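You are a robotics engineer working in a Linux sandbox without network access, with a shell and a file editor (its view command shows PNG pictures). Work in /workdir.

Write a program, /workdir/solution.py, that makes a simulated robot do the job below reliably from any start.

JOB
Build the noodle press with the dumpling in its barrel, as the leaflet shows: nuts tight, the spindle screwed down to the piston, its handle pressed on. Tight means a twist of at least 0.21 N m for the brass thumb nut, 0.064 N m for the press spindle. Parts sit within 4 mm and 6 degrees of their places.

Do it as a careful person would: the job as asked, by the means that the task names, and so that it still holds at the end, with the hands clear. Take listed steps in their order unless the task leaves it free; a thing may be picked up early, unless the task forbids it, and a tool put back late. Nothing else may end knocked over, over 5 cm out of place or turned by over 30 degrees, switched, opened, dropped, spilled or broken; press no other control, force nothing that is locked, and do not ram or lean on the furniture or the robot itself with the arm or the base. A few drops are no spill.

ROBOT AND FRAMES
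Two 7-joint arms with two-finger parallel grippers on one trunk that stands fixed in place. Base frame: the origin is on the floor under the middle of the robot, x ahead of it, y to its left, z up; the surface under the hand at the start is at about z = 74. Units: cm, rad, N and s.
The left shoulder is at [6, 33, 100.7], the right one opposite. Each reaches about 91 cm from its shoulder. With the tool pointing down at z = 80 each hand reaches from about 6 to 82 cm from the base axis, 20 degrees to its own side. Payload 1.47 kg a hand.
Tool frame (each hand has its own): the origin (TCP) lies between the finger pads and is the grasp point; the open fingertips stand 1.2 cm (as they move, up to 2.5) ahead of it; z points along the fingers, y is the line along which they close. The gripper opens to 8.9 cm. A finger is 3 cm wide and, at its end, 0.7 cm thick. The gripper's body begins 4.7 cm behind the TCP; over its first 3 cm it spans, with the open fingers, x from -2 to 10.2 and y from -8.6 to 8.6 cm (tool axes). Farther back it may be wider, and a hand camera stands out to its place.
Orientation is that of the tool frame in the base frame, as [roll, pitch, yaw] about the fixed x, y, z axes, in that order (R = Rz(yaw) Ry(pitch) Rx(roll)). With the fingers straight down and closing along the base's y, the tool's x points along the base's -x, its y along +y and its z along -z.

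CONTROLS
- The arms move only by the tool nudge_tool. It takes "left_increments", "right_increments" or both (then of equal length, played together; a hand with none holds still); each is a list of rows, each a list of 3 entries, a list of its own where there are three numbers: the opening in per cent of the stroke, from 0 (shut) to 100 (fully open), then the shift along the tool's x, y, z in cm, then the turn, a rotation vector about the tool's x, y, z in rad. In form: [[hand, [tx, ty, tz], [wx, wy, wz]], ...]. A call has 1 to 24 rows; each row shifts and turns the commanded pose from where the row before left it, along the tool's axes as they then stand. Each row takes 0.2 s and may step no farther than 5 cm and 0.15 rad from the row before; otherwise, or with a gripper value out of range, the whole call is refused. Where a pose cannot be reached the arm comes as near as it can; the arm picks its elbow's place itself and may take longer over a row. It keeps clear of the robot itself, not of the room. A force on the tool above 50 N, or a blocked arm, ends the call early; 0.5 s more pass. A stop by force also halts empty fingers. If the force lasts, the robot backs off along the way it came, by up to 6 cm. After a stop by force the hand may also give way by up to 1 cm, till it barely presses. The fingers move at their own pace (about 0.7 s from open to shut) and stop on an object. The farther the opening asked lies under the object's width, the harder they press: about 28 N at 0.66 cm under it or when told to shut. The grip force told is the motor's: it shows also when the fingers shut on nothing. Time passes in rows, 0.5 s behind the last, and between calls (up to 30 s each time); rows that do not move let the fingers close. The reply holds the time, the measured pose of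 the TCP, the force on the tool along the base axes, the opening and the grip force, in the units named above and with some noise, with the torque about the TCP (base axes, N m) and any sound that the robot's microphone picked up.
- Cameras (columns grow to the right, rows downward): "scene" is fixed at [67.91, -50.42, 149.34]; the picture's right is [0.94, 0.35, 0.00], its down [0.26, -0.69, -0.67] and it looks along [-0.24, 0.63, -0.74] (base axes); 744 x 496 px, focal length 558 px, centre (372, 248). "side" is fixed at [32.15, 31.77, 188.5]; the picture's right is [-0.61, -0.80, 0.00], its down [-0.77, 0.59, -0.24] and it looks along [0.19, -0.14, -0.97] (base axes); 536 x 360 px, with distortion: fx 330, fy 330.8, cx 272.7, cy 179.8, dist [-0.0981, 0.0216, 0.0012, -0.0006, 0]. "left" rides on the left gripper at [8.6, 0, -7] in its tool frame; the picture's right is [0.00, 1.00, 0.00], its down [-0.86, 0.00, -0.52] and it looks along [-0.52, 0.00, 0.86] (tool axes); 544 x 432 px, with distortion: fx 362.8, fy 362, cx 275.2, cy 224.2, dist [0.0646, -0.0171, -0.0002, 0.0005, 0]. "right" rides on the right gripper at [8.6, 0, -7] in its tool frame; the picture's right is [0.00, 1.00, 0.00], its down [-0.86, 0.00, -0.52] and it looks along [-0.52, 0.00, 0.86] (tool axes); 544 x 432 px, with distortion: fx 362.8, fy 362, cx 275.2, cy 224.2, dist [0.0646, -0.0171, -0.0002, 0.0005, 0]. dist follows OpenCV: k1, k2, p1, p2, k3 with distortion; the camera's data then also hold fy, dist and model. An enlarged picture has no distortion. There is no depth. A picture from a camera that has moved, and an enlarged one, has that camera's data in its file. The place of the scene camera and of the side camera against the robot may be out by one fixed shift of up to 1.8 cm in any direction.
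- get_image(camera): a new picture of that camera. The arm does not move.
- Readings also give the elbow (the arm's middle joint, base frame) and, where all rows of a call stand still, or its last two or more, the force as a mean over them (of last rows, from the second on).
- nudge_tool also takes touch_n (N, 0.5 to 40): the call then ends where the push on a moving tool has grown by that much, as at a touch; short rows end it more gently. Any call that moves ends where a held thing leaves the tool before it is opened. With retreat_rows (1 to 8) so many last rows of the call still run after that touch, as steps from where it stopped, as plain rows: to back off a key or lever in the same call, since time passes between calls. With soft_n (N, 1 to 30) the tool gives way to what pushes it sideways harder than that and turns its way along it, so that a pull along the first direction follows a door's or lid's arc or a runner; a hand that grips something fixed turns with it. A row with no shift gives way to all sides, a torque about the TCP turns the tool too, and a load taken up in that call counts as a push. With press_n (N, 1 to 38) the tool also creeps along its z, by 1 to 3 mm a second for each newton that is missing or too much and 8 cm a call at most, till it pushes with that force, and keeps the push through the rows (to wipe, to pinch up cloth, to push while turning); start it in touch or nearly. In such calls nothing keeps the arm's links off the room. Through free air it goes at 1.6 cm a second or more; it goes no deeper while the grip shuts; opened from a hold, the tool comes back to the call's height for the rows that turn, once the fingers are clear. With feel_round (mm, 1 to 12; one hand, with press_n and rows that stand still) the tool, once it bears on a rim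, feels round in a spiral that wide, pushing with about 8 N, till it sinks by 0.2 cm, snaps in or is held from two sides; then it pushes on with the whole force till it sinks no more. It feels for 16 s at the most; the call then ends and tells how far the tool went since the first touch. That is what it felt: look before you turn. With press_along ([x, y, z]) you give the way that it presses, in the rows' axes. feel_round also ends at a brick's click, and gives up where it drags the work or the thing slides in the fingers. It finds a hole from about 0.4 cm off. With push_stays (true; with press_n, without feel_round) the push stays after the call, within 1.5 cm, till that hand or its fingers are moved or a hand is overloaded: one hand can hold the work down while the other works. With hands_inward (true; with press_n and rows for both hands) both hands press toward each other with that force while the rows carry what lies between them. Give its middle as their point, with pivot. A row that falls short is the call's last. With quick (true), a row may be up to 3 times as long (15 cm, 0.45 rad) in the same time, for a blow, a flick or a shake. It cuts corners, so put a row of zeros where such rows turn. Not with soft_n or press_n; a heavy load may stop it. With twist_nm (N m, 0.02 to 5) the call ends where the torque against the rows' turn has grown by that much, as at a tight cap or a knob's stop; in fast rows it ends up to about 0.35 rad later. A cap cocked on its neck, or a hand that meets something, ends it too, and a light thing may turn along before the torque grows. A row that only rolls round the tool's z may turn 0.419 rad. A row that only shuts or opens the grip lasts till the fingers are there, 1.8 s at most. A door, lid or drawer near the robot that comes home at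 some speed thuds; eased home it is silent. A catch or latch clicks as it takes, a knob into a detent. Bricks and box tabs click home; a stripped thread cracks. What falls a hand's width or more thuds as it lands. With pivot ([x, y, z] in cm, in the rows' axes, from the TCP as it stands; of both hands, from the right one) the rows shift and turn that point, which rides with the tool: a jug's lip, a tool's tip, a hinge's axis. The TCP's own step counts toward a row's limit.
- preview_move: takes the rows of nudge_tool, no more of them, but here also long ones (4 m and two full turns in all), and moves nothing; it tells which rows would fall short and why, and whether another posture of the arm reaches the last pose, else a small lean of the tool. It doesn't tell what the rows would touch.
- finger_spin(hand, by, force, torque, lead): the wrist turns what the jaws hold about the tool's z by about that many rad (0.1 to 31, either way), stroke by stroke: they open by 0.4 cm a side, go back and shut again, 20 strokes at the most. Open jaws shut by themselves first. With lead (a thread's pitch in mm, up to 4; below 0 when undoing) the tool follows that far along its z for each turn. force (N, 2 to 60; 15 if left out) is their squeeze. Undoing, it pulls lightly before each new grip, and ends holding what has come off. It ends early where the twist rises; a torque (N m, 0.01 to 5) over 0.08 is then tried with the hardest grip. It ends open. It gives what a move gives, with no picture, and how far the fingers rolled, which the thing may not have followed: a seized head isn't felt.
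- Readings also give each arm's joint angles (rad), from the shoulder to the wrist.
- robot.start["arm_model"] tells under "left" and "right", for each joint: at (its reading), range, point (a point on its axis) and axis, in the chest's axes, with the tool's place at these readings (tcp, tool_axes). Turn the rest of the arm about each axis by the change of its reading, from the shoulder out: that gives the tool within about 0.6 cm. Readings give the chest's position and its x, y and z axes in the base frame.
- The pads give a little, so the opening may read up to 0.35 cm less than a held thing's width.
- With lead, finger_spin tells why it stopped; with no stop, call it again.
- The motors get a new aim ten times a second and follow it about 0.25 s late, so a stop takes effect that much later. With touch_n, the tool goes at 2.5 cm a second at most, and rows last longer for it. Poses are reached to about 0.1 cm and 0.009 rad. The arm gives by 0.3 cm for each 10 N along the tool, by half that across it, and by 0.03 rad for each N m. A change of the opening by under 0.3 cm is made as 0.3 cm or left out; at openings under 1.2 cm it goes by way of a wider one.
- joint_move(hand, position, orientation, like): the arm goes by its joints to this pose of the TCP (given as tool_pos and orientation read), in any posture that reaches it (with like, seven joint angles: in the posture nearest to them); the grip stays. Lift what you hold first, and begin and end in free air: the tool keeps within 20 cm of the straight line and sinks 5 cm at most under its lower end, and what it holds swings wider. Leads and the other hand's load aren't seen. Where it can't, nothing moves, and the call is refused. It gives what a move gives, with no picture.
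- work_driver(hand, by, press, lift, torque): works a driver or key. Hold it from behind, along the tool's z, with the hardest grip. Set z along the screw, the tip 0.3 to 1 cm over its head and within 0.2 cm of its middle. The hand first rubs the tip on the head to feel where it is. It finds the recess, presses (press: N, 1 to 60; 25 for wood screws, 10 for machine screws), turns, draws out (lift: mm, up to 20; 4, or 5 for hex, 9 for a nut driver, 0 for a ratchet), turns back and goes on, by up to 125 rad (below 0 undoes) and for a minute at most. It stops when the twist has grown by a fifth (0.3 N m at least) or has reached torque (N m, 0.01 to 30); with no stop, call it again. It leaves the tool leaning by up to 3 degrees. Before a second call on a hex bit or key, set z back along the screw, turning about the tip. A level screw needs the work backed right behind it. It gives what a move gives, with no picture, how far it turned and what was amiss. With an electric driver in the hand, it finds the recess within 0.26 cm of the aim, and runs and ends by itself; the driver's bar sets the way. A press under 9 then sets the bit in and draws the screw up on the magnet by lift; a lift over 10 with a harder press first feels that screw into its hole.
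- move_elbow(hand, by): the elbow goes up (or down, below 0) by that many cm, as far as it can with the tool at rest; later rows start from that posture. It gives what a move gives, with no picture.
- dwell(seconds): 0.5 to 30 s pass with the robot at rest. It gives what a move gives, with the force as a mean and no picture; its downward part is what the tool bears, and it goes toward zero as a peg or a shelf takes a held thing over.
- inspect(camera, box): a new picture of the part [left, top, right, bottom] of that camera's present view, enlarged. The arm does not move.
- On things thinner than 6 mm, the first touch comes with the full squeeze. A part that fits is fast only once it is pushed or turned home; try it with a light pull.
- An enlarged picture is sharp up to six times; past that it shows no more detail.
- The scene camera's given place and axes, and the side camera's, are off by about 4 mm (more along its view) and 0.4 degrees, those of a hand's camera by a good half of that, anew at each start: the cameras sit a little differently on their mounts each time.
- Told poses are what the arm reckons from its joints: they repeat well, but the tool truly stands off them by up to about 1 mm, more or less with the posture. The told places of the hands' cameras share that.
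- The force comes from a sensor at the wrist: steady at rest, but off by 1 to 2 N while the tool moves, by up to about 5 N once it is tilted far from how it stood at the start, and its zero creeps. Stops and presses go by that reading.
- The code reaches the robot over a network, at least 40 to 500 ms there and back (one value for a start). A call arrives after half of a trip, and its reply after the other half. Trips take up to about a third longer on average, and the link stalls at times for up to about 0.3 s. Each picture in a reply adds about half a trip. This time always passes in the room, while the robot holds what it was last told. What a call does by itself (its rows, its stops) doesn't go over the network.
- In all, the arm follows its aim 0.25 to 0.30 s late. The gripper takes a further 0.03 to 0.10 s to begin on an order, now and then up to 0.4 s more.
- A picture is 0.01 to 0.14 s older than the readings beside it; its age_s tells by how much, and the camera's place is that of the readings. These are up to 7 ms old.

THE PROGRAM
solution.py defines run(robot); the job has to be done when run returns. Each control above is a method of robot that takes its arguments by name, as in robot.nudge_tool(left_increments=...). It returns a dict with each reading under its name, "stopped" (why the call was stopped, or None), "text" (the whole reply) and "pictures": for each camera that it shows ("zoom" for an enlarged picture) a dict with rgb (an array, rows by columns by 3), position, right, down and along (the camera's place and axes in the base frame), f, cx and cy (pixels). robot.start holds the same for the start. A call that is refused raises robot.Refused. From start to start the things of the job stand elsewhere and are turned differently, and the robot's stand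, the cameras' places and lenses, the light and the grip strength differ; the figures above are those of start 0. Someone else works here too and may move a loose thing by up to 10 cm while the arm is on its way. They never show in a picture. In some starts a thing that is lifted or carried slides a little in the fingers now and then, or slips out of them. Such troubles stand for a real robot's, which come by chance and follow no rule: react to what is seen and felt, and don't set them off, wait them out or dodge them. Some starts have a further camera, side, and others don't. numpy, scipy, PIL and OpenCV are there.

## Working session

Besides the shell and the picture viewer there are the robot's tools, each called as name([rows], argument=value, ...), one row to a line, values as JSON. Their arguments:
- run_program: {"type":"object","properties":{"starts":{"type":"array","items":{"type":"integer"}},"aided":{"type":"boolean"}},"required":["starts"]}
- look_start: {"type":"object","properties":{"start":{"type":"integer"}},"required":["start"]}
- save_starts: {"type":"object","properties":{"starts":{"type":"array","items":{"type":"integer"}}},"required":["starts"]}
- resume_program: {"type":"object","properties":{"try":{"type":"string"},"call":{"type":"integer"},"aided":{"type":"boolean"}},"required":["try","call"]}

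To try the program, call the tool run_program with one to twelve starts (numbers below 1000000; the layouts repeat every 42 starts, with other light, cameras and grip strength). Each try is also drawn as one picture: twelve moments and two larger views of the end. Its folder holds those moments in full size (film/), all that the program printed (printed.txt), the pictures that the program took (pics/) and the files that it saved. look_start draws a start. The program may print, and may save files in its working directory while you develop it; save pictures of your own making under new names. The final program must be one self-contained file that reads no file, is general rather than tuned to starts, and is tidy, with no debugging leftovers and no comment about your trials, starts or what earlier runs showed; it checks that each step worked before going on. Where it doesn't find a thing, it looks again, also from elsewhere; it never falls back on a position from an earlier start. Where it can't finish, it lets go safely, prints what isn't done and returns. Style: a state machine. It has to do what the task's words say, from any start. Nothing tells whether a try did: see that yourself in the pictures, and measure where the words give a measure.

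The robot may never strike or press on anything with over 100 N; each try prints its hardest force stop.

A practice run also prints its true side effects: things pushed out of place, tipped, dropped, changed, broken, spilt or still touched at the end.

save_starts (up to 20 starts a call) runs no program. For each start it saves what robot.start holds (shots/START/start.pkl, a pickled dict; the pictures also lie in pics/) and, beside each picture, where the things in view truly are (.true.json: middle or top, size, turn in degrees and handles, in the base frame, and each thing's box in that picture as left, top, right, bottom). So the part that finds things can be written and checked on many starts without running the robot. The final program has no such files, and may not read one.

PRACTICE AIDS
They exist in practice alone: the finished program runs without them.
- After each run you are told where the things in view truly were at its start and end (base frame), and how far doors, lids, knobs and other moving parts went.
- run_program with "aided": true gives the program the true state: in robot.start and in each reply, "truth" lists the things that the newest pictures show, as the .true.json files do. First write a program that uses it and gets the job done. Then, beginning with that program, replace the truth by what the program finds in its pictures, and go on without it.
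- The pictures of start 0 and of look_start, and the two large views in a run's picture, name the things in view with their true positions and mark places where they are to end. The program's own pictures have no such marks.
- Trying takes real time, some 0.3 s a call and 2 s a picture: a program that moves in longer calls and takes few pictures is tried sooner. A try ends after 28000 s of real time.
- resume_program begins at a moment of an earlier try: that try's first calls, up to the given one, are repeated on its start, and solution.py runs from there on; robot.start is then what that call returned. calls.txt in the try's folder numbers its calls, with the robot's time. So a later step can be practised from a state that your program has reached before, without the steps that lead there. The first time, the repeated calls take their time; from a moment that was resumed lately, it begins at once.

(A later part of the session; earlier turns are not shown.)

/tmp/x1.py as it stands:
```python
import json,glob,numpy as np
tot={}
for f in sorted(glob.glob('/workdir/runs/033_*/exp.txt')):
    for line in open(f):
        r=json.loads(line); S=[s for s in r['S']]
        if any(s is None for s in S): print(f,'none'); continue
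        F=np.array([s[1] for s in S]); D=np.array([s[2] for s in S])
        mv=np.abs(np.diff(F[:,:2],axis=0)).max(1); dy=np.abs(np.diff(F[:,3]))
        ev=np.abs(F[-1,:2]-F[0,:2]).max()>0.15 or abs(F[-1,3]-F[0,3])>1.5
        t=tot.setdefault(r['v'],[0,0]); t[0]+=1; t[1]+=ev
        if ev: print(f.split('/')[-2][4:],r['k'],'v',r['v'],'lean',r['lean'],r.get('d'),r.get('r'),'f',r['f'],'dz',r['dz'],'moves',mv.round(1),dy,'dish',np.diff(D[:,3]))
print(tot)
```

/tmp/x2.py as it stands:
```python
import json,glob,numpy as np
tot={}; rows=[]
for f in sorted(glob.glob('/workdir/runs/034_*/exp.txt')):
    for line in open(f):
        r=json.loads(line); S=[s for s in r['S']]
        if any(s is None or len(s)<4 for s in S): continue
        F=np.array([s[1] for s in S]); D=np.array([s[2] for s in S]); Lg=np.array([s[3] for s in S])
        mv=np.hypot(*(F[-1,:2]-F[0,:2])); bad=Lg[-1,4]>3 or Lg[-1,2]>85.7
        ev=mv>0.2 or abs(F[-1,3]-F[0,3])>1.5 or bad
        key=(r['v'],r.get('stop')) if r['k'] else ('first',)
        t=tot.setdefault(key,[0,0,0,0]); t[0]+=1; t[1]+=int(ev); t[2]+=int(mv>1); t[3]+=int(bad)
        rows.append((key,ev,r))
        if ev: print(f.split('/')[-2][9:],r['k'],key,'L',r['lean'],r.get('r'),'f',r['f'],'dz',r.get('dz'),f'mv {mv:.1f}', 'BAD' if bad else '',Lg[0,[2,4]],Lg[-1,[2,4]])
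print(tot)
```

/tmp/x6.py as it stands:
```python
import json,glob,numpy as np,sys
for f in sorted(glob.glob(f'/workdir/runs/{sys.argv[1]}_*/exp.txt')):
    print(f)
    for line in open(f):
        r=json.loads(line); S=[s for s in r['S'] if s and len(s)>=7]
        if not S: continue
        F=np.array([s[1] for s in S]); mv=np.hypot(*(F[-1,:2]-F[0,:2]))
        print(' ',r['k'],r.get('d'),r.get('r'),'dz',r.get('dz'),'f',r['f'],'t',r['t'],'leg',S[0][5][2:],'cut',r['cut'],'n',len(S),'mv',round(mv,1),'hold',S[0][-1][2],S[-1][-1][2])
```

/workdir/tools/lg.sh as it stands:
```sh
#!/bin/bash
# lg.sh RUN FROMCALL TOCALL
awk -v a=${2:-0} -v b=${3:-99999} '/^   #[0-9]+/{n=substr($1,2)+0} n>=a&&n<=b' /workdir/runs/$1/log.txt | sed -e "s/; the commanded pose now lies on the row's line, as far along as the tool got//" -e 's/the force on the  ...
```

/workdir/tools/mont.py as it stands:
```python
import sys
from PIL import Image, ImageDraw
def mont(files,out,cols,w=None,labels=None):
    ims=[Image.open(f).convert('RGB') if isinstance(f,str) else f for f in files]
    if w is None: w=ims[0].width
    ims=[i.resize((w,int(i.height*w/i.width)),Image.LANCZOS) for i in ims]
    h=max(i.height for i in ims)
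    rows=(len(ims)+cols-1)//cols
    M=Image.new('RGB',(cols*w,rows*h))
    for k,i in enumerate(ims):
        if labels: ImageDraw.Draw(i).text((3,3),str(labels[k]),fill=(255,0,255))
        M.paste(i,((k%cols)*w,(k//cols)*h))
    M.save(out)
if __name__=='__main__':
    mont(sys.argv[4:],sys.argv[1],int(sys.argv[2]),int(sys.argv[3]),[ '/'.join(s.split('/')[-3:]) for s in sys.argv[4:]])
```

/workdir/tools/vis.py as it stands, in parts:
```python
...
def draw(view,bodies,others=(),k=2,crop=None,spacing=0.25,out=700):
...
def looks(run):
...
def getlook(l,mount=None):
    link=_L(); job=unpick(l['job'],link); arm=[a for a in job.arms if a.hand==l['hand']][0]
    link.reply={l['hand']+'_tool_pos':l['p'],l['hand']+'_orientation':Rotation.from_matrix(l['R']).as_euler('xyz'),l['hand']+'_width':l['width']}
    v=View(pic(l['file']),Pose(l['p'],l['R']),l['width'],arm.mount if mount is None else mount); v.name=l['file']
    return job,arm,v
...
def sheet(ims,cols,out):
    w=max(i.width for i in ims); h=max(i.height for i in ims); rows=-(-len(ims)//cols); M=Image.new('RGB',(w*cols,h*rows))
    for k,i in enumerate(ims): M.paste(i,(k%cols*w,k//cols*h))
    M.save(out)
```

View /workdir/runs/052_start98/film.png

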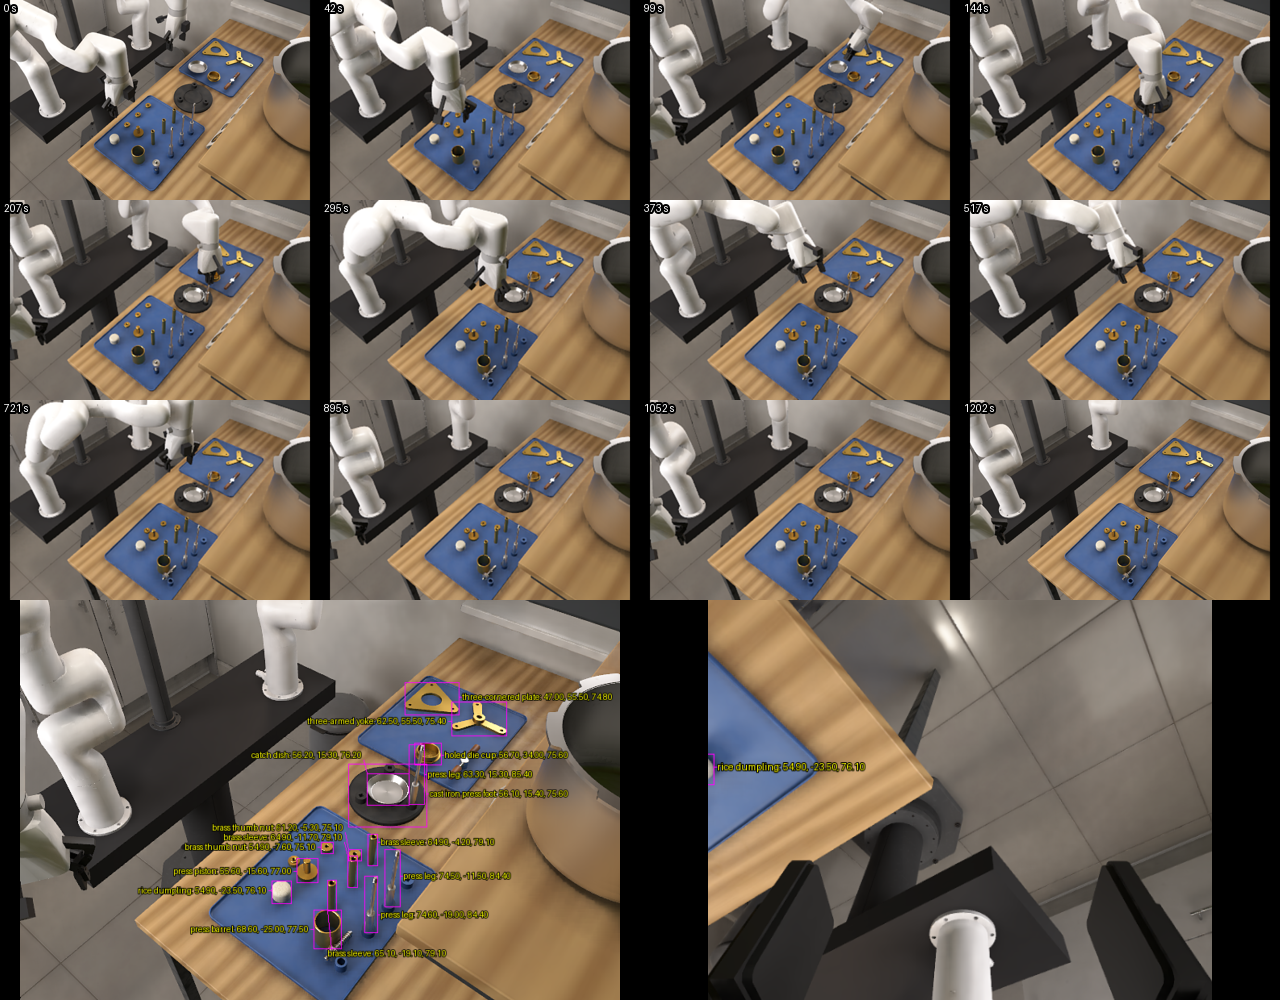

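```bash
cd /workdir && cat > /tmp/v.py <<'E'
from vis import *
run=sys.argv[1]; ns=list(map(int,sys.argv[2:])); L=looks(run); ims=[]
for n in ns:
    job,arm,v=getlook(L[n]); ims.append(draw(v,job.scene.loose+job.scene.press,k=1.2))
sheet(ims,3,'/tmp/o.png')
E
PYTHONPATH=tools:$PYTHONPATH python3 /tmp/v.py 052_start98 88 90 97 99 101 104; sed -n 90,99p runs/052_start98/calls.txt | cut -c1-900; bash tools/lg.sh 052_start98 94 140 | grep "#" | cut -c1-200 | head -30
```

```text
90 226.6 s get_image
91 231.6 s nudge_tool
92 233.2 s nudge_tool
93 235.1 s nudge_tool
94 236.9 s nudge_tool
95 238.6 s nudge_tool
96 243.2 s nudge_tool
97 243.6 s get_image
98 246.9 s nudge_tool
99 247.3 s get_image
 #94 [236.9] R nudge 18 p[65.26 -6.15 99.47] f[-0.4 0.1 0.4] t[-0.02 -0.05 0.] w0.0 g18.3 q[0.12 1.22 1.34] stopped in row 5 : the held thing left the tool
 #95 [238.6] R nudge 1 p[65.26 -6.14 99.48] f[-0.1 0.4 0.3] t[-0.06 -0.02 -0.01] w8.88 g0.1 q[0.12 1.22 1.34] 
 #96 [243.2] R nudge 18 p[61. -13.69 104.96] f[-0.6 0.2 -0.3] t[0. -0.08 -0.06] w8.88 g0.1 q[0.25 1.97 -1.28] 
 #98 [246.9] R nudge 11 p[56.98 -4.74 105.06] f[-0.7 0.3 0.6] t[-0.03 -0.03 -0.03] w8.88 g0.0 q[0.7 1.97 1.3] 
 #100 [250.1] R nudge 8 p[62.52 -7.59 104.02] f[-0.4 0.3 0.4] t[-0.06 -0.02 -0.03] w8.88 g0.0 q[0.69 1.89 0.12] 
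 #102 [254.9] R nudge 1 p[62.5 -7.59 104.02] f[-0.5 0.1 0.4] t[-0.04 -0.04 -0.02] w8.88 g0.0 q[0.69 1.89 0.12] 
 #103 [260.2] R nudge 22 p[56.78 -7.06 108.76] f[-0.2 0.5 -0.2] t[-0.09 -0.02 0.01] w8.88 g0.1 q[1.03 1.21 -1.89] 
 #105 [266.6] R nudge 24 p[60.2 -16.38 108.82] f[-0.5 0.1 -0.2] t[-0.02 -0.06 0.] w8.88 g0.1 q[0.5 1.26 0.95] 
 #106 [269.8] R nudge 11 p[61.76 -20.54 108.75] f[-0.2 0.1 0.2] t[-0.03 -0.01 -0.01] w8.88 g0.0 q[0.27 1.24 2.2] 
 #108 [273.3] R nudge 1 p[61.76 -20.52 108.75] f[-0.1 0.4 0.] t[-0.06 0. -0.01] w8.88 g0.1 q[0.27 1.24 2.2] 
 #109 [279.1] R nudge 24 p[57.92 -6.91 107.65] f[-0.4 0. -0.1] t[0. -0.06 0.] w8.88 g0.0 q[0.8 1.21 -0.57] 
 #110 [282.4] R nudge 12 p[56.16 -0.39 107.24] f[-0.4 0.1 0.] t[-0.02 -0.06 0.] w8.88 g0.1 q[1.03 1.09 -1.87] 
 #112 [288.9] R nudge 24 p[60.74 -9.46 107.22] f[-0.2 0.1 -0.1] t[-0.03 -0.03 0.] w8.88 g0.1 q[0.47 1.11 0.96] 
 #113 [292.0] R nudge 11 p[62.69 -13.39 107.25] f[-0.3 0.3 -0.1] t[-0.05 -0.05 0.] w8.88 g0.0 q[0.27 1.1 2.21] 
 #115 [295.4] L nudge 1 p[43.83 58.91 110.25] f[0.5 0.2 0.] t[-0.02 0.08 0.02] w8.88 g0.0 q[-0.37 1.72 0.02] 
 #116 [299.4] R nudge 15 p[43.71 -59. 109.97] f[-0.8 0.2 0.1] t[-0.04 -0.1 0.] w8.88 g0.0 q[-0.18 1.73 0.01] 
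 #117 [300.6] R nudge 1 p[44.08 -58.82 109.94] f[-0.3 -0.1 0.] t[0.01 -0.05 0.] w8.88 g0.1 q[-0.17 1.73 0.01] 
 #118 [303.6] L nudge 10 p[55.54 54.05 105.21] f[0.4 0.1 0.3] t[-0.01 0.06 0.03] w8.88 g0.0 q[-0.26 1.66 1.17] 
 #120 [309.1] L nudge 20 p[59.22 39.88 105.13] f[0.5 0.1 0.2] t[-0.01 0.08 0.] w8.88 g0.0 q[-0.1 1.66 -1.2] 
 #122 [313.4] L nudge 14 p[51.78 45.44 104.1] f[0.7 0.1 0.3] t[-0.01 0.11 0.02] w8.88 g0.0 q[0.03 2.4 -0.02] 
 #124 [317.1] R nudge 1 p[44.01 -58.87 109.98] f[-0.5 0.2 -0.2] t[-0.02 -0.08 0.] w8.88 g0.2 q[-0.17 1.73 0.01] 
 #125 [319.9] L nudge 9 p[43.92 58.98 109.93] f[0.5 0. 0.1] t[0. 0.07 0.02] w8.88 g0.0 q[-0.14 1.73 0.01] 
 #126 [324.8] R nudge 19 p[54.99 -8.7 105.38] f[-0.4 0. 0.1] t[0. -0.06 -0.01] w8.88 g0.1 q[0.26 1.61 -1.16] 
 #127 [325.9] R nudge 1 p[54.81 -8.87 105.26] f[-0.4 -0.2 -0.1] t[0.02 -0.06 0.] w8.88 g0.2 q[0.26 1.63 -1.16] 
 #129 [331.5] R nudge 20 p[59.47 -22.71 105.13] f[-0.2 -0.2 0.] t[0.02 -0.01 0.01] w8.88 g0.0 q[0.07 1.62 1.2] 
 #131 [335.8] R nudge 14 p[51.66 -17.64 103.98] f[-0.4 0.1 0.5] t[-0.02 -0.02 -0.02] w8.88 g0.1 q[0.01 2.38 0.] 
 #133 [339.5] L nudge 1 p[43.91 58.94 109.93] f[0.4 0.1 0.1] t[-0.01 0.07 0.02] w8.88 g0.1 q[-0.14 1.73 0.01] 
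 #134 [343.1] R nudge 13 p[43.91 -58.99 109.89] f[-0.1 0. -0.1] t[0. -0.02 0.] w8.88 g0.0 q[-0.42 1.72 0.02] 
 #135 [346.8] L nudge 13 p[61.29 20.95 105.34] f[0.6 0.2 0.4] t[-0.03 0.09 0.02] w8.88 g0.2 q[0.31 1.51 1.24] 
 #137 [352.3] L nudge 20 p[56.38 7.13 105.17] f[0.5 0.1 0.1] t[-0.01 0.07 0.01] w8.88 g0.0 q[0.63 1.52 -1.07] 
```

View /tmp/o.png

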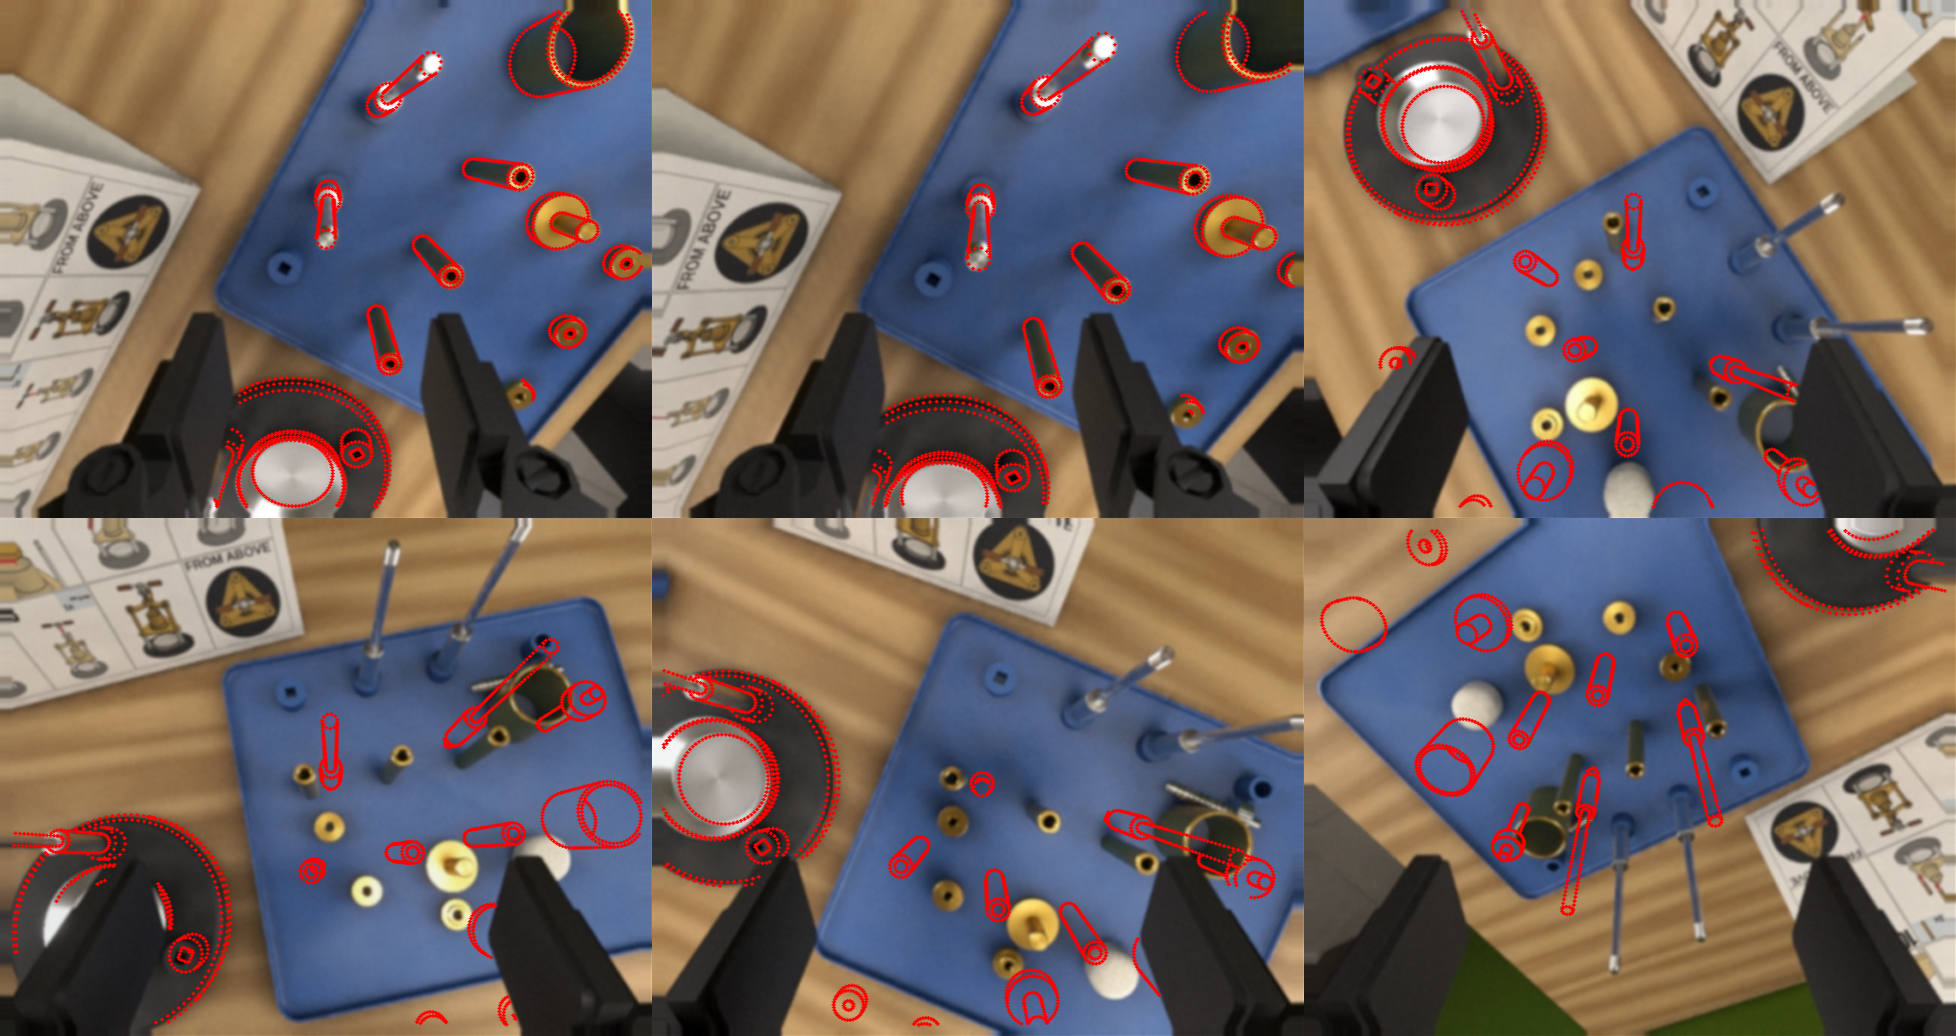

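```bash
cd /workdir && PYTHONPATH=tools:$PYTHONPATH python3 /tmp/v.py 052_start102 76 79 85 87 90 92; cat dev/x6.py dev/x7.py dev/x8.py; ls runs | sed 's/_start.*//' | uniq -c | tr '\n' ' '
```

```text
def hand_points(tool, width):
    """Points all through a hand."""
    cube = np.array(list(itertools.product(*[np.linspace(0, 1, 4)] * 3)))
    return tool(np.concatenate([low + cube * (high - low) for low, high in hand_boxes(width)]))


def plan_steadying(arm, scene, busy):
    foot, points, best = scene.press[0], scene.obstacles(*scene.press[:2]), (-math.inf, None)
    spots = [foot.pose(polar(7.7, k * THIRD + rad(angle), 1.4)) for k in range(3) for angle in (40, 60, 80)]
    options = [(spot, tool_axes(arm.azimuth(spot) + rad(turn), rad(lean)))
               for spot, turn, lean in itertools.product(spots, range(-100, 101, 25), (20, 35, 50))]
    tools = [Pose(spot - R @ [-1.5, 0, fingertip(0)], R) for spot, R in options]
    dish = scene.press[1].skin
    for tool, slack in zip(tools, np.minimum(arm.slack(tools), arm.slack([tool + 5 * UP for tool in tools]))):
        if slack > 0 and clearance(dish, tool, 0) > 0.6:
            gap = min(clearance(points, tool + rise * UP, 0) for rise in (0, 5))
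            apart = norm(hand_points(tool, 0)[::3, None] - busy[::3], axis=-1).min()
            worth = min(apart, 12) + 2 * gap + 3 * min(slack, 0.5)
            if gap > 1.5 and apart > 4 and worth > best[0]:
                best = (worth, tool, gap, apart, slack)
    return best


def experiment(job):
    import json
    arm, step, link, scene = job.arm, job.step, job.link, job.scene
    other = job.arms[arm is job.arms[0]]
    rng = np.random.default_rng(int(link.reply['clock'] * 1000))
    out = open('exp.txt', 'w')
    def truth():
        T = link.reply.get('truth', [])
        f = [t for t in T if t['name'].endswith('foot')]
        if not f: return None
        f = f[0]; near = [t for t in T if t['name'].split()[-1] in ('dish', 'leg')]
        near.sort(key=lambda t: t['name'])
        return [round(link.reply['clock'], 1)] + [[*t['centre'], t['yaw'], t['tilt']] for t in [f] + near] + [other.reading('ft_force')]
    def fpose(T): return upright([*T[1][:2], 74], rad(T[1][3]))
    link.call('get_image', camera='scene'); T0 = truth(); print('T0', T0)
    F0, seat0 = fpose(T0), arm.pose
    tip0 = arm.load.pose.p.copy()
    busy = np.r_[hand_points(arm.pose, 3), hand_points(arm.pose @ Pose(-step.back * UP), 6)]
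    best = plan_steadying(other, scene, busy)
    if best[1] is None: print('no pose'); return
    tool = best[1]; print('steady', other.hand, tool.p, best[2:])
    ob = scene.obstacles
    scene.obstacles = lambda *but: np.r_[ob(*but), busy]
    other.grip(0)
    other.move(*route(other, tool + 3 * UP, scene))
    print('touch', other.creep(-4 * UP, 5, 0.12), other.pose.p - tool.p, truth())
    other.nudge([(STILL, STILL)] * 14, press_n=22, press_along=(-UP @ other.pose.R).tolist(), push_stays=True)
    print('pressed', other.pose.p - tool.p, other.reading('ft_force'), arm.reading('ft_force'), arm.reading('ft_torque'), truth())
    arm.load = None
    try:
      for k in range(70):
        rec = dict(k=k, lean=job.plan.take.lean)
        if k:
            T = truth()
            if not T or len(T) < 7: link.call('get_image', camera='scene'); T = truth()
            if len(T) < 7 or max(t[4] for t in T[3:6]) > 3 or T[1][4] > 0: print('bad', T); break
            M = fpose(T) @ F0.inverse(); seat = M @ seat0; tip = M(tip0); near = seat @ Pose(-step.back * UP)
            arm.follow([*arm.between(arm.pose, near), *arm.between(near, seat, 2.5), seat, seat])
            arm.grip(0)
            if arm.width < 0.5: break
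            seat = arm.pose
            d = np.r_[rng.normal(0, 0.04, 2), 0]; r = rng.normal(0, [0.009, 0.009, 0.02]); rec['d'], rec['r'] = d.round(2).tolist(), (r * 57.3).round(1).tolist()
            goal = Pose(tip + d, rot(r)) @ Pose(-tip) @ seat
            arm.follow([seat + 0.9 * UP, goal + 0.9 * UP, goal + 0.3 * UP]); rec['stop'] = arm.creep(-1.0 * UP, 6, 0.1)
            rec['dz'] = round(arm.pose.p[2] - seat.p[2], 2)
        rec['f'], rec['t'] = arm.reading('ft_force'), arm.reading('ft_torque')
        S = [truth()]
        arm.asked = 6
        rec['cut'] = arm.follow([arm.pose, arm.pose, *arm.between(arm.pose, arm.pose @ Pose(-step.back * UP), 2.5)]); S.append(truth())
        for _ in range(12):
            if S[-1] and S[-2] and S[-1][1:-1] == S[-2][1:-1]: break
            link.call('dwell', seconds=0.5); S.append(truth())
        rec['S'] = S
        print(json.dumps(rec), file=out, flush=True)
    except Trouble as e: print(e)
    print('cycles', k, 'clock', link.reply['clock'])

def experiment(job):
    arm, step, link = job.arm, job.step, job.link
    def truth():
        T = link.reply.get('truth', [])
        f = [t for t in T if t['name'].endswith('foot')]
        if not f: return None
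        f = f[0]; near = [t for t in T if t['name'].split()[-1] in ('leg',) and np.hypot(*(np.array(t['centre']) - f['centre'])[:2]) < 10]
        return [[*t['centre'], t['yaw'], t['tilt']] for t in [f] + near]
    seat = arm.pose; axis = upright(arm.load.pose.p)
    def turned(a, dz): return axis @ upright(dz * UP, a) @ axis.inverse() @ seat
    out = open('exp.txt', 'w')
    def show(tag):
        print(tag, 'yaw', round(rotvec(arm.pose.R @ seat.R.T)[2], 3), 'tip', (arm.load.pose.p - axis.p).round(2), 'f', arm.reading('ft_force'), 't', arm.reading('ft_torque'), truth(), file=out, flush=True)
    show('start')
    for dz in (-0.2,):
        for a in [0, .02, .04, .06, .08, .10, .12, .10, .08, .06, .04, .02, 0, -.02, -.04, -.06, -.08, -.10, -.12, -.09, -.06, -.03, 0]:
            g = turned(a, dz); arm.follow([g, g, g]); show(f'{a} {dz}')
    for d in [0.1, 0.2, 0.3, 0.4, 0.5, 0.3, 0.1, 0, -0.1, -0.2, -0.3, -0.4, -0.5]:
        g = seat + [d, 0, 0.3]; arm.follow([g, g, g]); show(f'x {d}')

def experiment(job):
    import json
    arm, step, link = job.arm, job.step, job.link
    rng = np.random.default_rng(int(link.reply['clock'] * 1000))
    out = open('exp.txt', 'w')
    def truth():
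        T = link.reply.get('truth', [])
        f = [t for t in T if t['name'].endswith('foot')]
        if not f: return None
        f = f[0]; near = [t for t in T if t['name'].split()[-1] in ('dish', 'leg') and np.hypot(*(np.array(t['centre']) - f['centre'])[:2]) < 10]
        near.sort(key=lambda t: t['name'])
        return [round(link.reply['clock'], 1)] + [[*t['centre'], t['yaw'], t['tilt']] for t in [f] + near]
    def fpose(T): return upright([*T[1][:2], 74], rad(T[1][3]))
    link.call('get_image', camera='scene'); T0 = truth()
    F0, seat0 = fpose(T0), arm.pose
    tip0 = tip = arm.load.pose.p.copy(); arm.load = None
    try:
      for k in range(97):
        v = k % 4; rec = dict(k=k, v=v, lean=job.plan.take.lean)
        if k:
            T = truth()
            if not T or len(T) < 4: link.call('get_image', camera='scene'); T = truth()
            if len(T) < 4 or T[3][4] > 3 or T[1][4] > 0: break
            M = fpose(T) @ F0.inverse(); seat = M @ seat0; tip = M(tip0); near = seat @ Pose(-step.back * UP)
            arm.follow([*arm.between(arm.pose, near), *arm.between(near, seat, 2.5), seat, seat])
            arm.grip(0)
            if arm.width < 0.5: break
            seat = arm.pose
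            d = np.r_[rng.normal(0, 0.05, 2), 0]; r = rng.normal(0, [0.005, 0.005, 0.02]); rec['d'], rec['r'] = d.round(2).tolist(), (r * 57.3).round(1).tolist()
            goal = Pose(tip + d, rot(r)) @ Pose(-tip) @ seat
            arm.follow([seat + 0.9 * UP, goal + 0.9 * UP, goal + 0.3 * UP]); rec['stop'] = arm.creep(-1.0 * UP, 4, 0.1)
            rec['dz'] = round(arm.pose.p[2] - seat.p[2], 2)
        rec['f0'], rec['t0'], rec['T0'] = arm.reading('ft_force'), arm.reading('ft_torque'), truth()
        here, axis = arm.pose, upright(tip)
        def turned(a, dz): return axis @ upright(dz * UP, a) @ axis.inverse() @ here
        if v == 0: way = [turned(0, -0.2), turned(0.1, -0.2), turned(0.1, -0.2), turned(0.055, -0.2)]
        if v == 1: way = [turned(0.1, 0), turned(0.1, 0), turned(0.055, 0)]
        if v == 2: way = [turned(0.1, -0.1), turned(0.1, -0.1)]
        if v == 3: way = [turned(0, -0.3), turned(0, -0.6)]
        arm.follow(way + way[-1:] * 2)
        rec['f'], rec['t'] = arm.reading('ft_force'), arm.reading('ft_torque')
        S = [truth()]
        arm.asked = 5.5
        arm.follow([arm.pose, arm.pose, *arm.between(arm.pose, arm.pose @ Pose(-step.back * UP), 2.5)]); S.append(truth())
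        for _ in range(12):
            if S[-1] and S[-2] and S[-1][1:3] == S[-2][1:3]: break
            link.call('dwell', seconds=0.5); S.append(truth())
        rec['S'] = S
        print(json.dumps(rec), file=out, flush=True)
    except Trouble as e: print(e)
    print('cycles', k, 'clock', link.reply['clock'])
      1 004       1 005       1 006       1 007       1 008       1 009       1 010       1 011       1 012       1 013       1 014       1 015       1 016       1 017       1 018       1 019       1 020       1 021       1 022       1 023       1 024       1 026       4 027       4 028       4 029       6 030       1 031      12 032      12 033      12 034       1 035       1 036       1 037       1 038       1 039       1 040      12 041       6 042       5 043       2 044      10 045       1 046      12 047       1 048       1 049       1 050      10 051      12 052 
```

View /tmp/o.png

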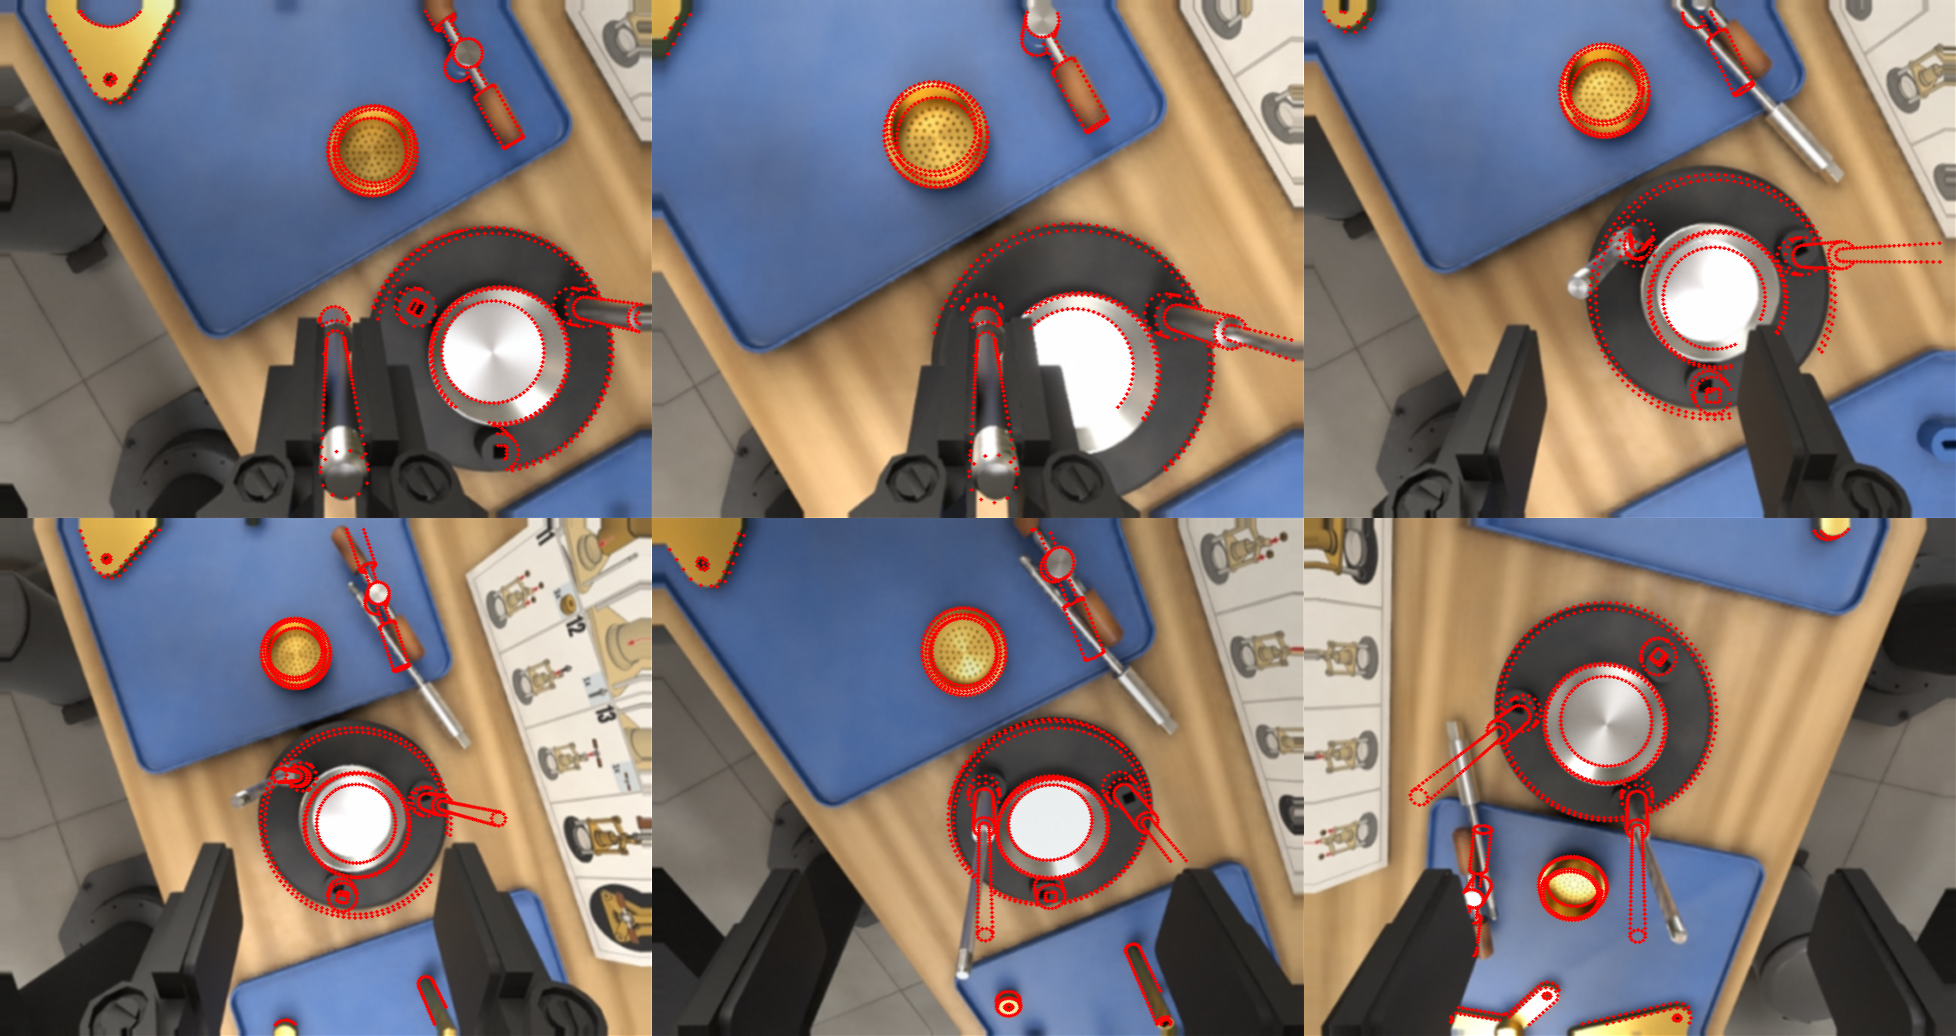

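```bash
cd /workdir && ls runs/*/exp.txt | xargs wc -l; ls /tmp/*.py | head -80 | tr '\n' ' '; head -c 1500 runs/039*/exp.txt; echo; cat runs/03[5-9]*/printed.txt runs/040*/printed.txt | cut -c1-250
```

```text
    42 runs/033_start0/exp.txt
    42 runs/033_start1/exp.txt
    42 runs/033_start10/exp.txt
    42 runs/033_start11/exp.txt
    42 runs/033_start13/exp.txt
     4 runs/033_start2/exp.txt
    42 runs/033_start3/exp.txt
    42 runs/033_start5/exp.txt
    39 runs/033_start6/exp.txt
    42 runs/033_start7/exp.txt
    42 runs/033_start8/exp.txt
    42 runs/033_start9/exp.txt
    85 runs/034_start10/exp.txt
     7 runs/034_start16/exp.txt
    85 runs/034_start17/exp.txt
    85 runs/034_start18/exp.txt
     8 runs/034_start19/exp.txt
    85 runs/034_start20/exp.txt
    85 runs/034_start21/exp.txt
    48 runs/034_start22/exp.txt
    85 runs/034_start23/exp.txt
    71 runs/034_start24/exp.txt
    85 runs/034_start26/exp.txt
    85 runs/034_start7/exp.txt
     0 runs/042_start27/exp.txt
     0 runs/042_start28/exp.txt
     0 runs/042_start30/exp.txt
     0 runs/042_start33/exp.txt
     0 runs/042_start34/exp.txt
     0 runs/042_start39/exp.txt
    10 runs/043_start27/exp.txt
     6 runs/043_start28/exp.txt
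     4 runs/043_start30/exp.txt
    11 runs/043_start34/exp.txt
    14 runs/043_start39/exp.txt
    37 runs/044_start27/exp.txt
    37 runs/044_start28/exp.txt
    97 runs/045_start10/exp.txt
    49 runs/045_start17/exp.txt
    97 runs/045_start18/exp.txt
    97 runs/045_start20/exp.txt
    72 runs/045_start23/exp.txt
    30 runs/045_start26/exp.txt
    87 runs/045_start27/exp.txt
    78 runs/045_start33/exp.txt
    84 runs/045_start7/exp.txt
  2087 total
/tmp/a.py /tmp/b.py /tmp/c.py /tmp/cal.py /tmp/ck.py /tmp/d.py /tmp/dbg.py /tmp/dish.py /tmp/e.py /tmp/e1.py /tmp/e2.py /tmp/e3.py /tmp/e4.py /tmp/e5.py /tmp/exp.py /tmp/ft.py /tmp/h.py /tmp/lg1.py /tmp/lg2.py /tmp/lt.py /tmp/m.py /tmp/pin.py /tmp/right_test.py /tmp/s.py /tmp/s31.py /tmp/s84.py /tmp/sd.py /tmp/slides.py /tmp/sol_mod.py /tmp/st.py /tmp/stock.py /tmp/t1.py /tmp/t2.py /tmp/t3.py /tmp/t4.py /tmp/v.py /tmp/x1.py /tmp/x2.py /tmp/x5.py /tmp/x6.py /tmp/x8.py 
The noodle press is built.
left 16
  jump leg [0.1  0.04 0.92] in CHECK (call 1003)
  (call 1003, CHECK)
leg: it is not in its place
  jump leg [0.1  0.01 1.16] in SEARCH (call 1010)
The noodle press is built.
left 16
  jump leg [-0.17 -0.25  1.03] in CHECK (call 1003)
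The noodle press is built.
left 16
  jump leg [-0.31 -0.27  0.96] in CHECK (call 1003)
  (call 1003, CHECK)
leg: it is not in its place
  jump leg [-0.07 -0.55  1.05] in SEARCH (call 1010)
The noodle press is built.
left 16
  (call 115, FIND_PRESS)
leg: the press is nowhere to be seen
  jump foot [ 0.68 -2.7   0.  ] in FIND_PRESS (call 124)
  (call 124, FIND_PRESS)
leg: the press has been moved
  (call 127, CHECK)
leg: it is not in its place
  (call 160, SEARCH)
leg: it is nowhere to be seen
  (call 194, SEARCH)
leg: it is nowhere to be seen
  (call 226, SEARCH)
leg: it is nowhere to be seen
  (call 258, SEARCH)
leg: it is nowhere to be seen
  (call 293, SEARCH)
leg: it is nowhere to be seen
Not done: leg, plate, cup, barrel, dumpling, piston, sleeve, sleeve, sleeve, yoke, nut, nut, nut, spindle, handle
clock 692.9 calls 294 left to do 15
verdict True
  (call 48, CHECK)
dish: it is not in its place
The noodle press is built.
clock 168.7 calls 76 left to do 17head: cannot open 'runs/039*/exp.txt' for reading: No such file or directory
```

```bash
cd /workdir && cat /tmp/x8.py; python3 /tmp/x8.py 2>&1 | tail -50; cat dev/x1.py dev/x2.py | head -100
```

```text
import json,glob,numpy as np,collections
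R=[]
for f in sorted(glob.glob('/workdir/runs/045_*/exp.txt')):
    for line in open(f):
        r=json.loads(line); S=r['S']
        if any(s is None or len(s)<4 for s in S) or not r['k']: continue
        F=np.array([s[1] for s in S]); D=np.array([s[2] for s in S]); Lg=np.array([s[3] for s in S])
        mv=np.hypot(*(F[-1,:2]-F[0,:2])); bad=Lg[-1,4]>3 or Lg[-1,2]>85.7
        r['ev']=mv>0.2 or abs(F[-1,3]-F[0,3])>1.5 or bad; r['run']=f.split('/')[-2][9:]
        r['yaw0']=(Lg[0,3]-F[0,3]+45)%90-45; r['yaw1']=(Lg[-1,3]-F[-1,3]+45)%90-45; r['tilt0']=Lg[0,4]; r['z0']=Lg[0,2]; r['n']=len(S)
        r['dishmv']=abs(D[-1,3]-D[0,3])>0.5
        r['S1']=np.hypot(*(F[1,:2]-F[0,:2])); r['mv']=mv
        R.append(r)
def tab(name,key,sel=lambda r:True):
    c=collections.defaultdict(lambda:[0,0])
    for r in R:
        if sel(r): k=key(r); c[k][0]+=int(r['ev']); c[k][1]+=1
    print(name,' '.join(f'{k}:{a}/{b}' for k,(a,b) in sorted(c.items())))
tab('v',lambda r:r['v']); tab('v,yaw0',lambda r:(r['v'],int(r['yaw0'])));tab('v,yaw1',lambda r:(r['v'],int(r['yaw1']))); tab('yaw1',lambda r:int(r['yaw1'])); tab('tilt0',lambda r:int(r['tilt0'])); tab('z0',lambda r:float(r['z0']))
tab('ryaw',lambda r:int(round(r['r'][2]))); tab('rtilt',lambda r:round(float(np.hypot(*r['r'][:2]))*5)/5); tab('d',lambda r:round(float(np.hypot(*r['d'][:2]))*30))
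tab('run',lambda r:r['run']); tab('v,tilt',lambda r:(r['v'],int(r['tilt0']))); tab('flat',lambda r:round(float(np.hypot(*r['f'][:2]))*2)/2); tab('tz',lambda r:round(r['t'][2]*50))
tab('n',lambda r:r['n']); tab('dish',lambda r:bool(r['dishmv']))
tab('yaw0|v03',lambda r:int(r['yaw0']),lambda r:r['v'] in(0,3))
v 0:4/168 1:6/173 2:11/171 3:10/170
v,yaw0 (0, -2):0/1 (0, -1):0/50 (0, 0):4/112 (0, 1):0/5 (1, -2):0/1 (1, -1):1/71 (1, 0):4/99 (1, 1):1/2 (2, 0):0/1 (2, 1):2/29 (2, 2):9/127 (2, 3):0/14 (3, -2):0/3 (3, -1):0/9 (3, 0):5/38 (3, 1):2/74 (3, 2):3/46
v,yaw1 (0, -1):0/40 (0, 0):3/121 (0, 1):1/7 (1, -1):2/48 (1, 0):4/124 (1, 1):0/1 (2, -2):0/1 (2, 0):11/21 (2, 1):0/61 (2, 2):0/81 (2, 3):0/7 (3, -2):0/3 (3, -1):0/7 (3, 0):8/58 (3, 1):2/76 (3, 2):0/26
yaw1 -2:0/4 -1:2/95 0:26/324 1:3/145 2:0/107 3:0/7
tilt0 0:20/377 1:10/303 2:1/2
z0 85.4:0/16 85.5:31/666
ryaw -4:0/1 -3:1/7 -2:2/56 -1:4/138 0:14/251 1:4/155 2:5/66 3:1/8
rtilt 0.0:4/55 0.2:8/182 0.4:13/294 0.6:3/108 0.8:2/40 1.0:1/3
d 0:2/46 1:9/200 2:14/273 3:4/117 4:1/37 5:1/8 7:0/1
run 10:3/96 17:4/48 18:4/96 20:4/96 23:2/71 26:3/29 27:4/86 33:5/77 7:2/83
v,tilt (0, 0):2/91 (0, 1):1/76 (0, 2):1/1 (1, 0):5/95 (1, 1):1/78 (2, 0):9/104 (2, 1):2/67 (3, 0):4/87 (3, 1):6/82 (3, 2):0/1
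flat 0.0:1/46 0.5:11/232 1.0:3/190 1.5:9/112 2.0:3/58 2.5:4/29 3.0:0/11 3.5:0/3 4.0:0/1
tz -6:0/2 -5:0/4 -4:0/17 -3:2/16 -2:8/92 -1:4/60 0:9/340 1:4/62 2:3/72 3:0/9 4:1/7 6:0/1
n 2:1/644 3:28/36 4:2/2
dish False:5/653 True:26/29
yaw0|v03 -2:0/4 -1:0/59 0:9/150 1:2/79 2:3/46

def experiment(job):
    import json
    arm, step, link = job.arm, job.step, job.link
    rng = np.random.default_rng(int(link.reply['clock'] * 1000))
    out = open('exp.txt', 'w')
    def truth():
        T = link.reply.get('truth', [])
        f = [t for t in T if t['name'].endswith('foot')]
        if not f: return None
        f = f[0]; near = [t for t in T if t['name'].split()[-1] in ('dish', 'leg') and np.hypot(*(np.array(t['centre']) - f['centre'])[:2]) < 10]
        near.sort(key=lambda t: t['name'])
        return [round(link.reply['clock'], 1)] + [[*t['centre'], t['yaw'], t['tilt']] for t in [f] + near]
    def fpose(T): return upright([*T[1][:2], 74], rad(T[1][3]))
    link.call('get_image', camera='scene'); T0 = truth()
    F0, seat0 = fpose(T0), arm.pose
    tip0 = arm.load.pose.p.copy(); arm.load = None
    for k in range(42):
        v = k % 4; rec = dict(k=k, v=v, lean=job.plan.take.lean)
        if k:
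            link.call('get_image', camera='scene'); T = truth()
            if len(T) < 4 or T[3][4] > 3: break
            M = fpose(T) @ F0.inverse(); seat = M @ seat0; tip = M(tip0)
            arm.follow([seat @ Pose(-step.back * UP), *arm.between(seat @ Pose(-step.back * UP), seat, 2.0)])
            arm.grip(0)
            if arm.width < 0.5: break
            d = np.r_[rng.normal(0, 0.04, 2), 0]; r = rng.normal(0, [0.004, 0.004, 0.015]); rec['d'], rec['r'] = d.round(2).tolist(), (r * 57.3).round(1).tolist()
            goal = Pose(tip + d, rot(r)) @ Pose(-tip) @ seat
            arm.follow([seat + 0.9 * UP, goal + 0.9 * UP, goal + 0.4 * UP])
            arm.creep(-1.2 * UP, 4 if v == 1 else 14, 0.1)
            if v == 2: arm.follow([arm.pose + 0.2 * UP])
        rec['f'], rec['t'], rec['dz'] = arm.reading('ft_force'), arm.reading('ft_torque'), round(arm.pose.p[2] - seat0.p[2], 2)
        S = [truth()]
        if v == 3:
            arm.grip(1.25); S.append(truth()); link.call('dwell', seconds=0.5)
        arm.grip(3.0); S.append(truth())
        arm.follow(arm.between(arm.pose, arm.pose @ Pose(-step.back * UP), 1.5)); S.append(truth())
        for _ in range(12):
            link.call('dwell', seconds=0.5); S.append(truth())
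            if S[-1] and S[-2] and S[-1][1:] == S[-2][1:]: break
        rec['S'] = S
        print(json.dumps(rec), file=out, flush=True)
    print('cycles', k, 'clock', link.reply['clock'])

def experiment(job):
    import json
    arm, step, link = job.arm, job.step, job.link
    rng = np.random.default_rng(int(link.reply['clock'] * 1000))
    out = open('exp.txt', 'w')
    def truth():
        T = link.reply.get('truth', [])
        f = [t for t in T if t['name'].endswith('foot')]
        if not f: return None
        f = f[0]; near = [t for t in T if t['name'].split()[-1] in ('dish', 'leg') and np.hypot(*(np.array(t['centre']) - f['centre'])[:2]) < 10]
        near.sort(key=lambda t: t['name'])
        return [round(link.reply['clock'], 1)] + [[*t['centre'], t['yaw'], t['tilt']] for t in [f] + near]
    def fpose(T): return upright([*T[1][:2], 74], rad(T[1][3]))
    link.call('get_image', camera='scene'); T0 = truth()
    F0, seat0 = fpose(T0), arm.pose
    tip0 = arm.load.pose.p.copy(); arm.load = None
    try:
      for k in range(85):
        v = k % 4; rec = dict(k=k, v=v, lean=job.plan.take.lean)
        if k:
            T = truth()
            if not T or len(T) < 4: link.call('get_image', camera='scene'); T = truth()
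            if len(T) < 4 or T[3][4] > 3 or T[1][4] > 0: break
            M = fpose(T) @ F0.inverse(); seat = M @ seat0; tip = M(tip0); near = seat @ Pose(-step.back * UP)
            arm.follow([*arm.between(arm.pose, near), *arm.between(near, seat, 2.5)])
            arm.follow([seat])
            arm.grip(0)
            if arm.width < 0.5: break
            seat = arm.pose
            d = np.r_[rng.normal(0, 0.05, 2), 0]; r = rng.normal(0, [0.005, 0.005, 0.02]); rec['d'], rec['r'] = d.round(2).tolist(), (r * 57.3).round(1).tolist()
            goal = Pose(tip + d, rot(r)) @ Pose(-tip) @ seat
            way = [seat + 0.9 * UP, goal + 0.9 * UP]
            if v in (0, 3):
                arm.follow(way + [goal + 0.3 * UP]); rec['stop'] = arm.creep(-(1.7 if v == 3 else 1.0) * UP, 14 if v == 3 else 4, 0.1)
            else:
                h = 0.1 if v == 1 else 0.4
                arm.follow(way + [goal + (0.9 + h) / 2 * UP, goal + h * UP])
            rec['dz'] = round(arm.pose.p[2] - seat.p[2], 2)
        rec['f'], rec['t'] = arm.reading('ft_force'), arm.reading('ft_torque')
        S = [truth()]
        arm.asked = 4.5
        arm.follow([arm.pose, *arm.between(arm.pose, arm.pose @ Pose(-step.back * UP), 2.5)]); S.append(truth())
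        for _ in range(12):
            if S[-1] and S[-2] and S[-1][1:3] == S[-2][1:3]: break
            link.call('dwell', seconds=0.5); S.append(truth())
        rec['S'] = S
        print(json.dumps(rec), file=out, flush=True)
    except Trouble as e: print(e)
    print('cycles', k, 'clock', link.reply['clock'])
```

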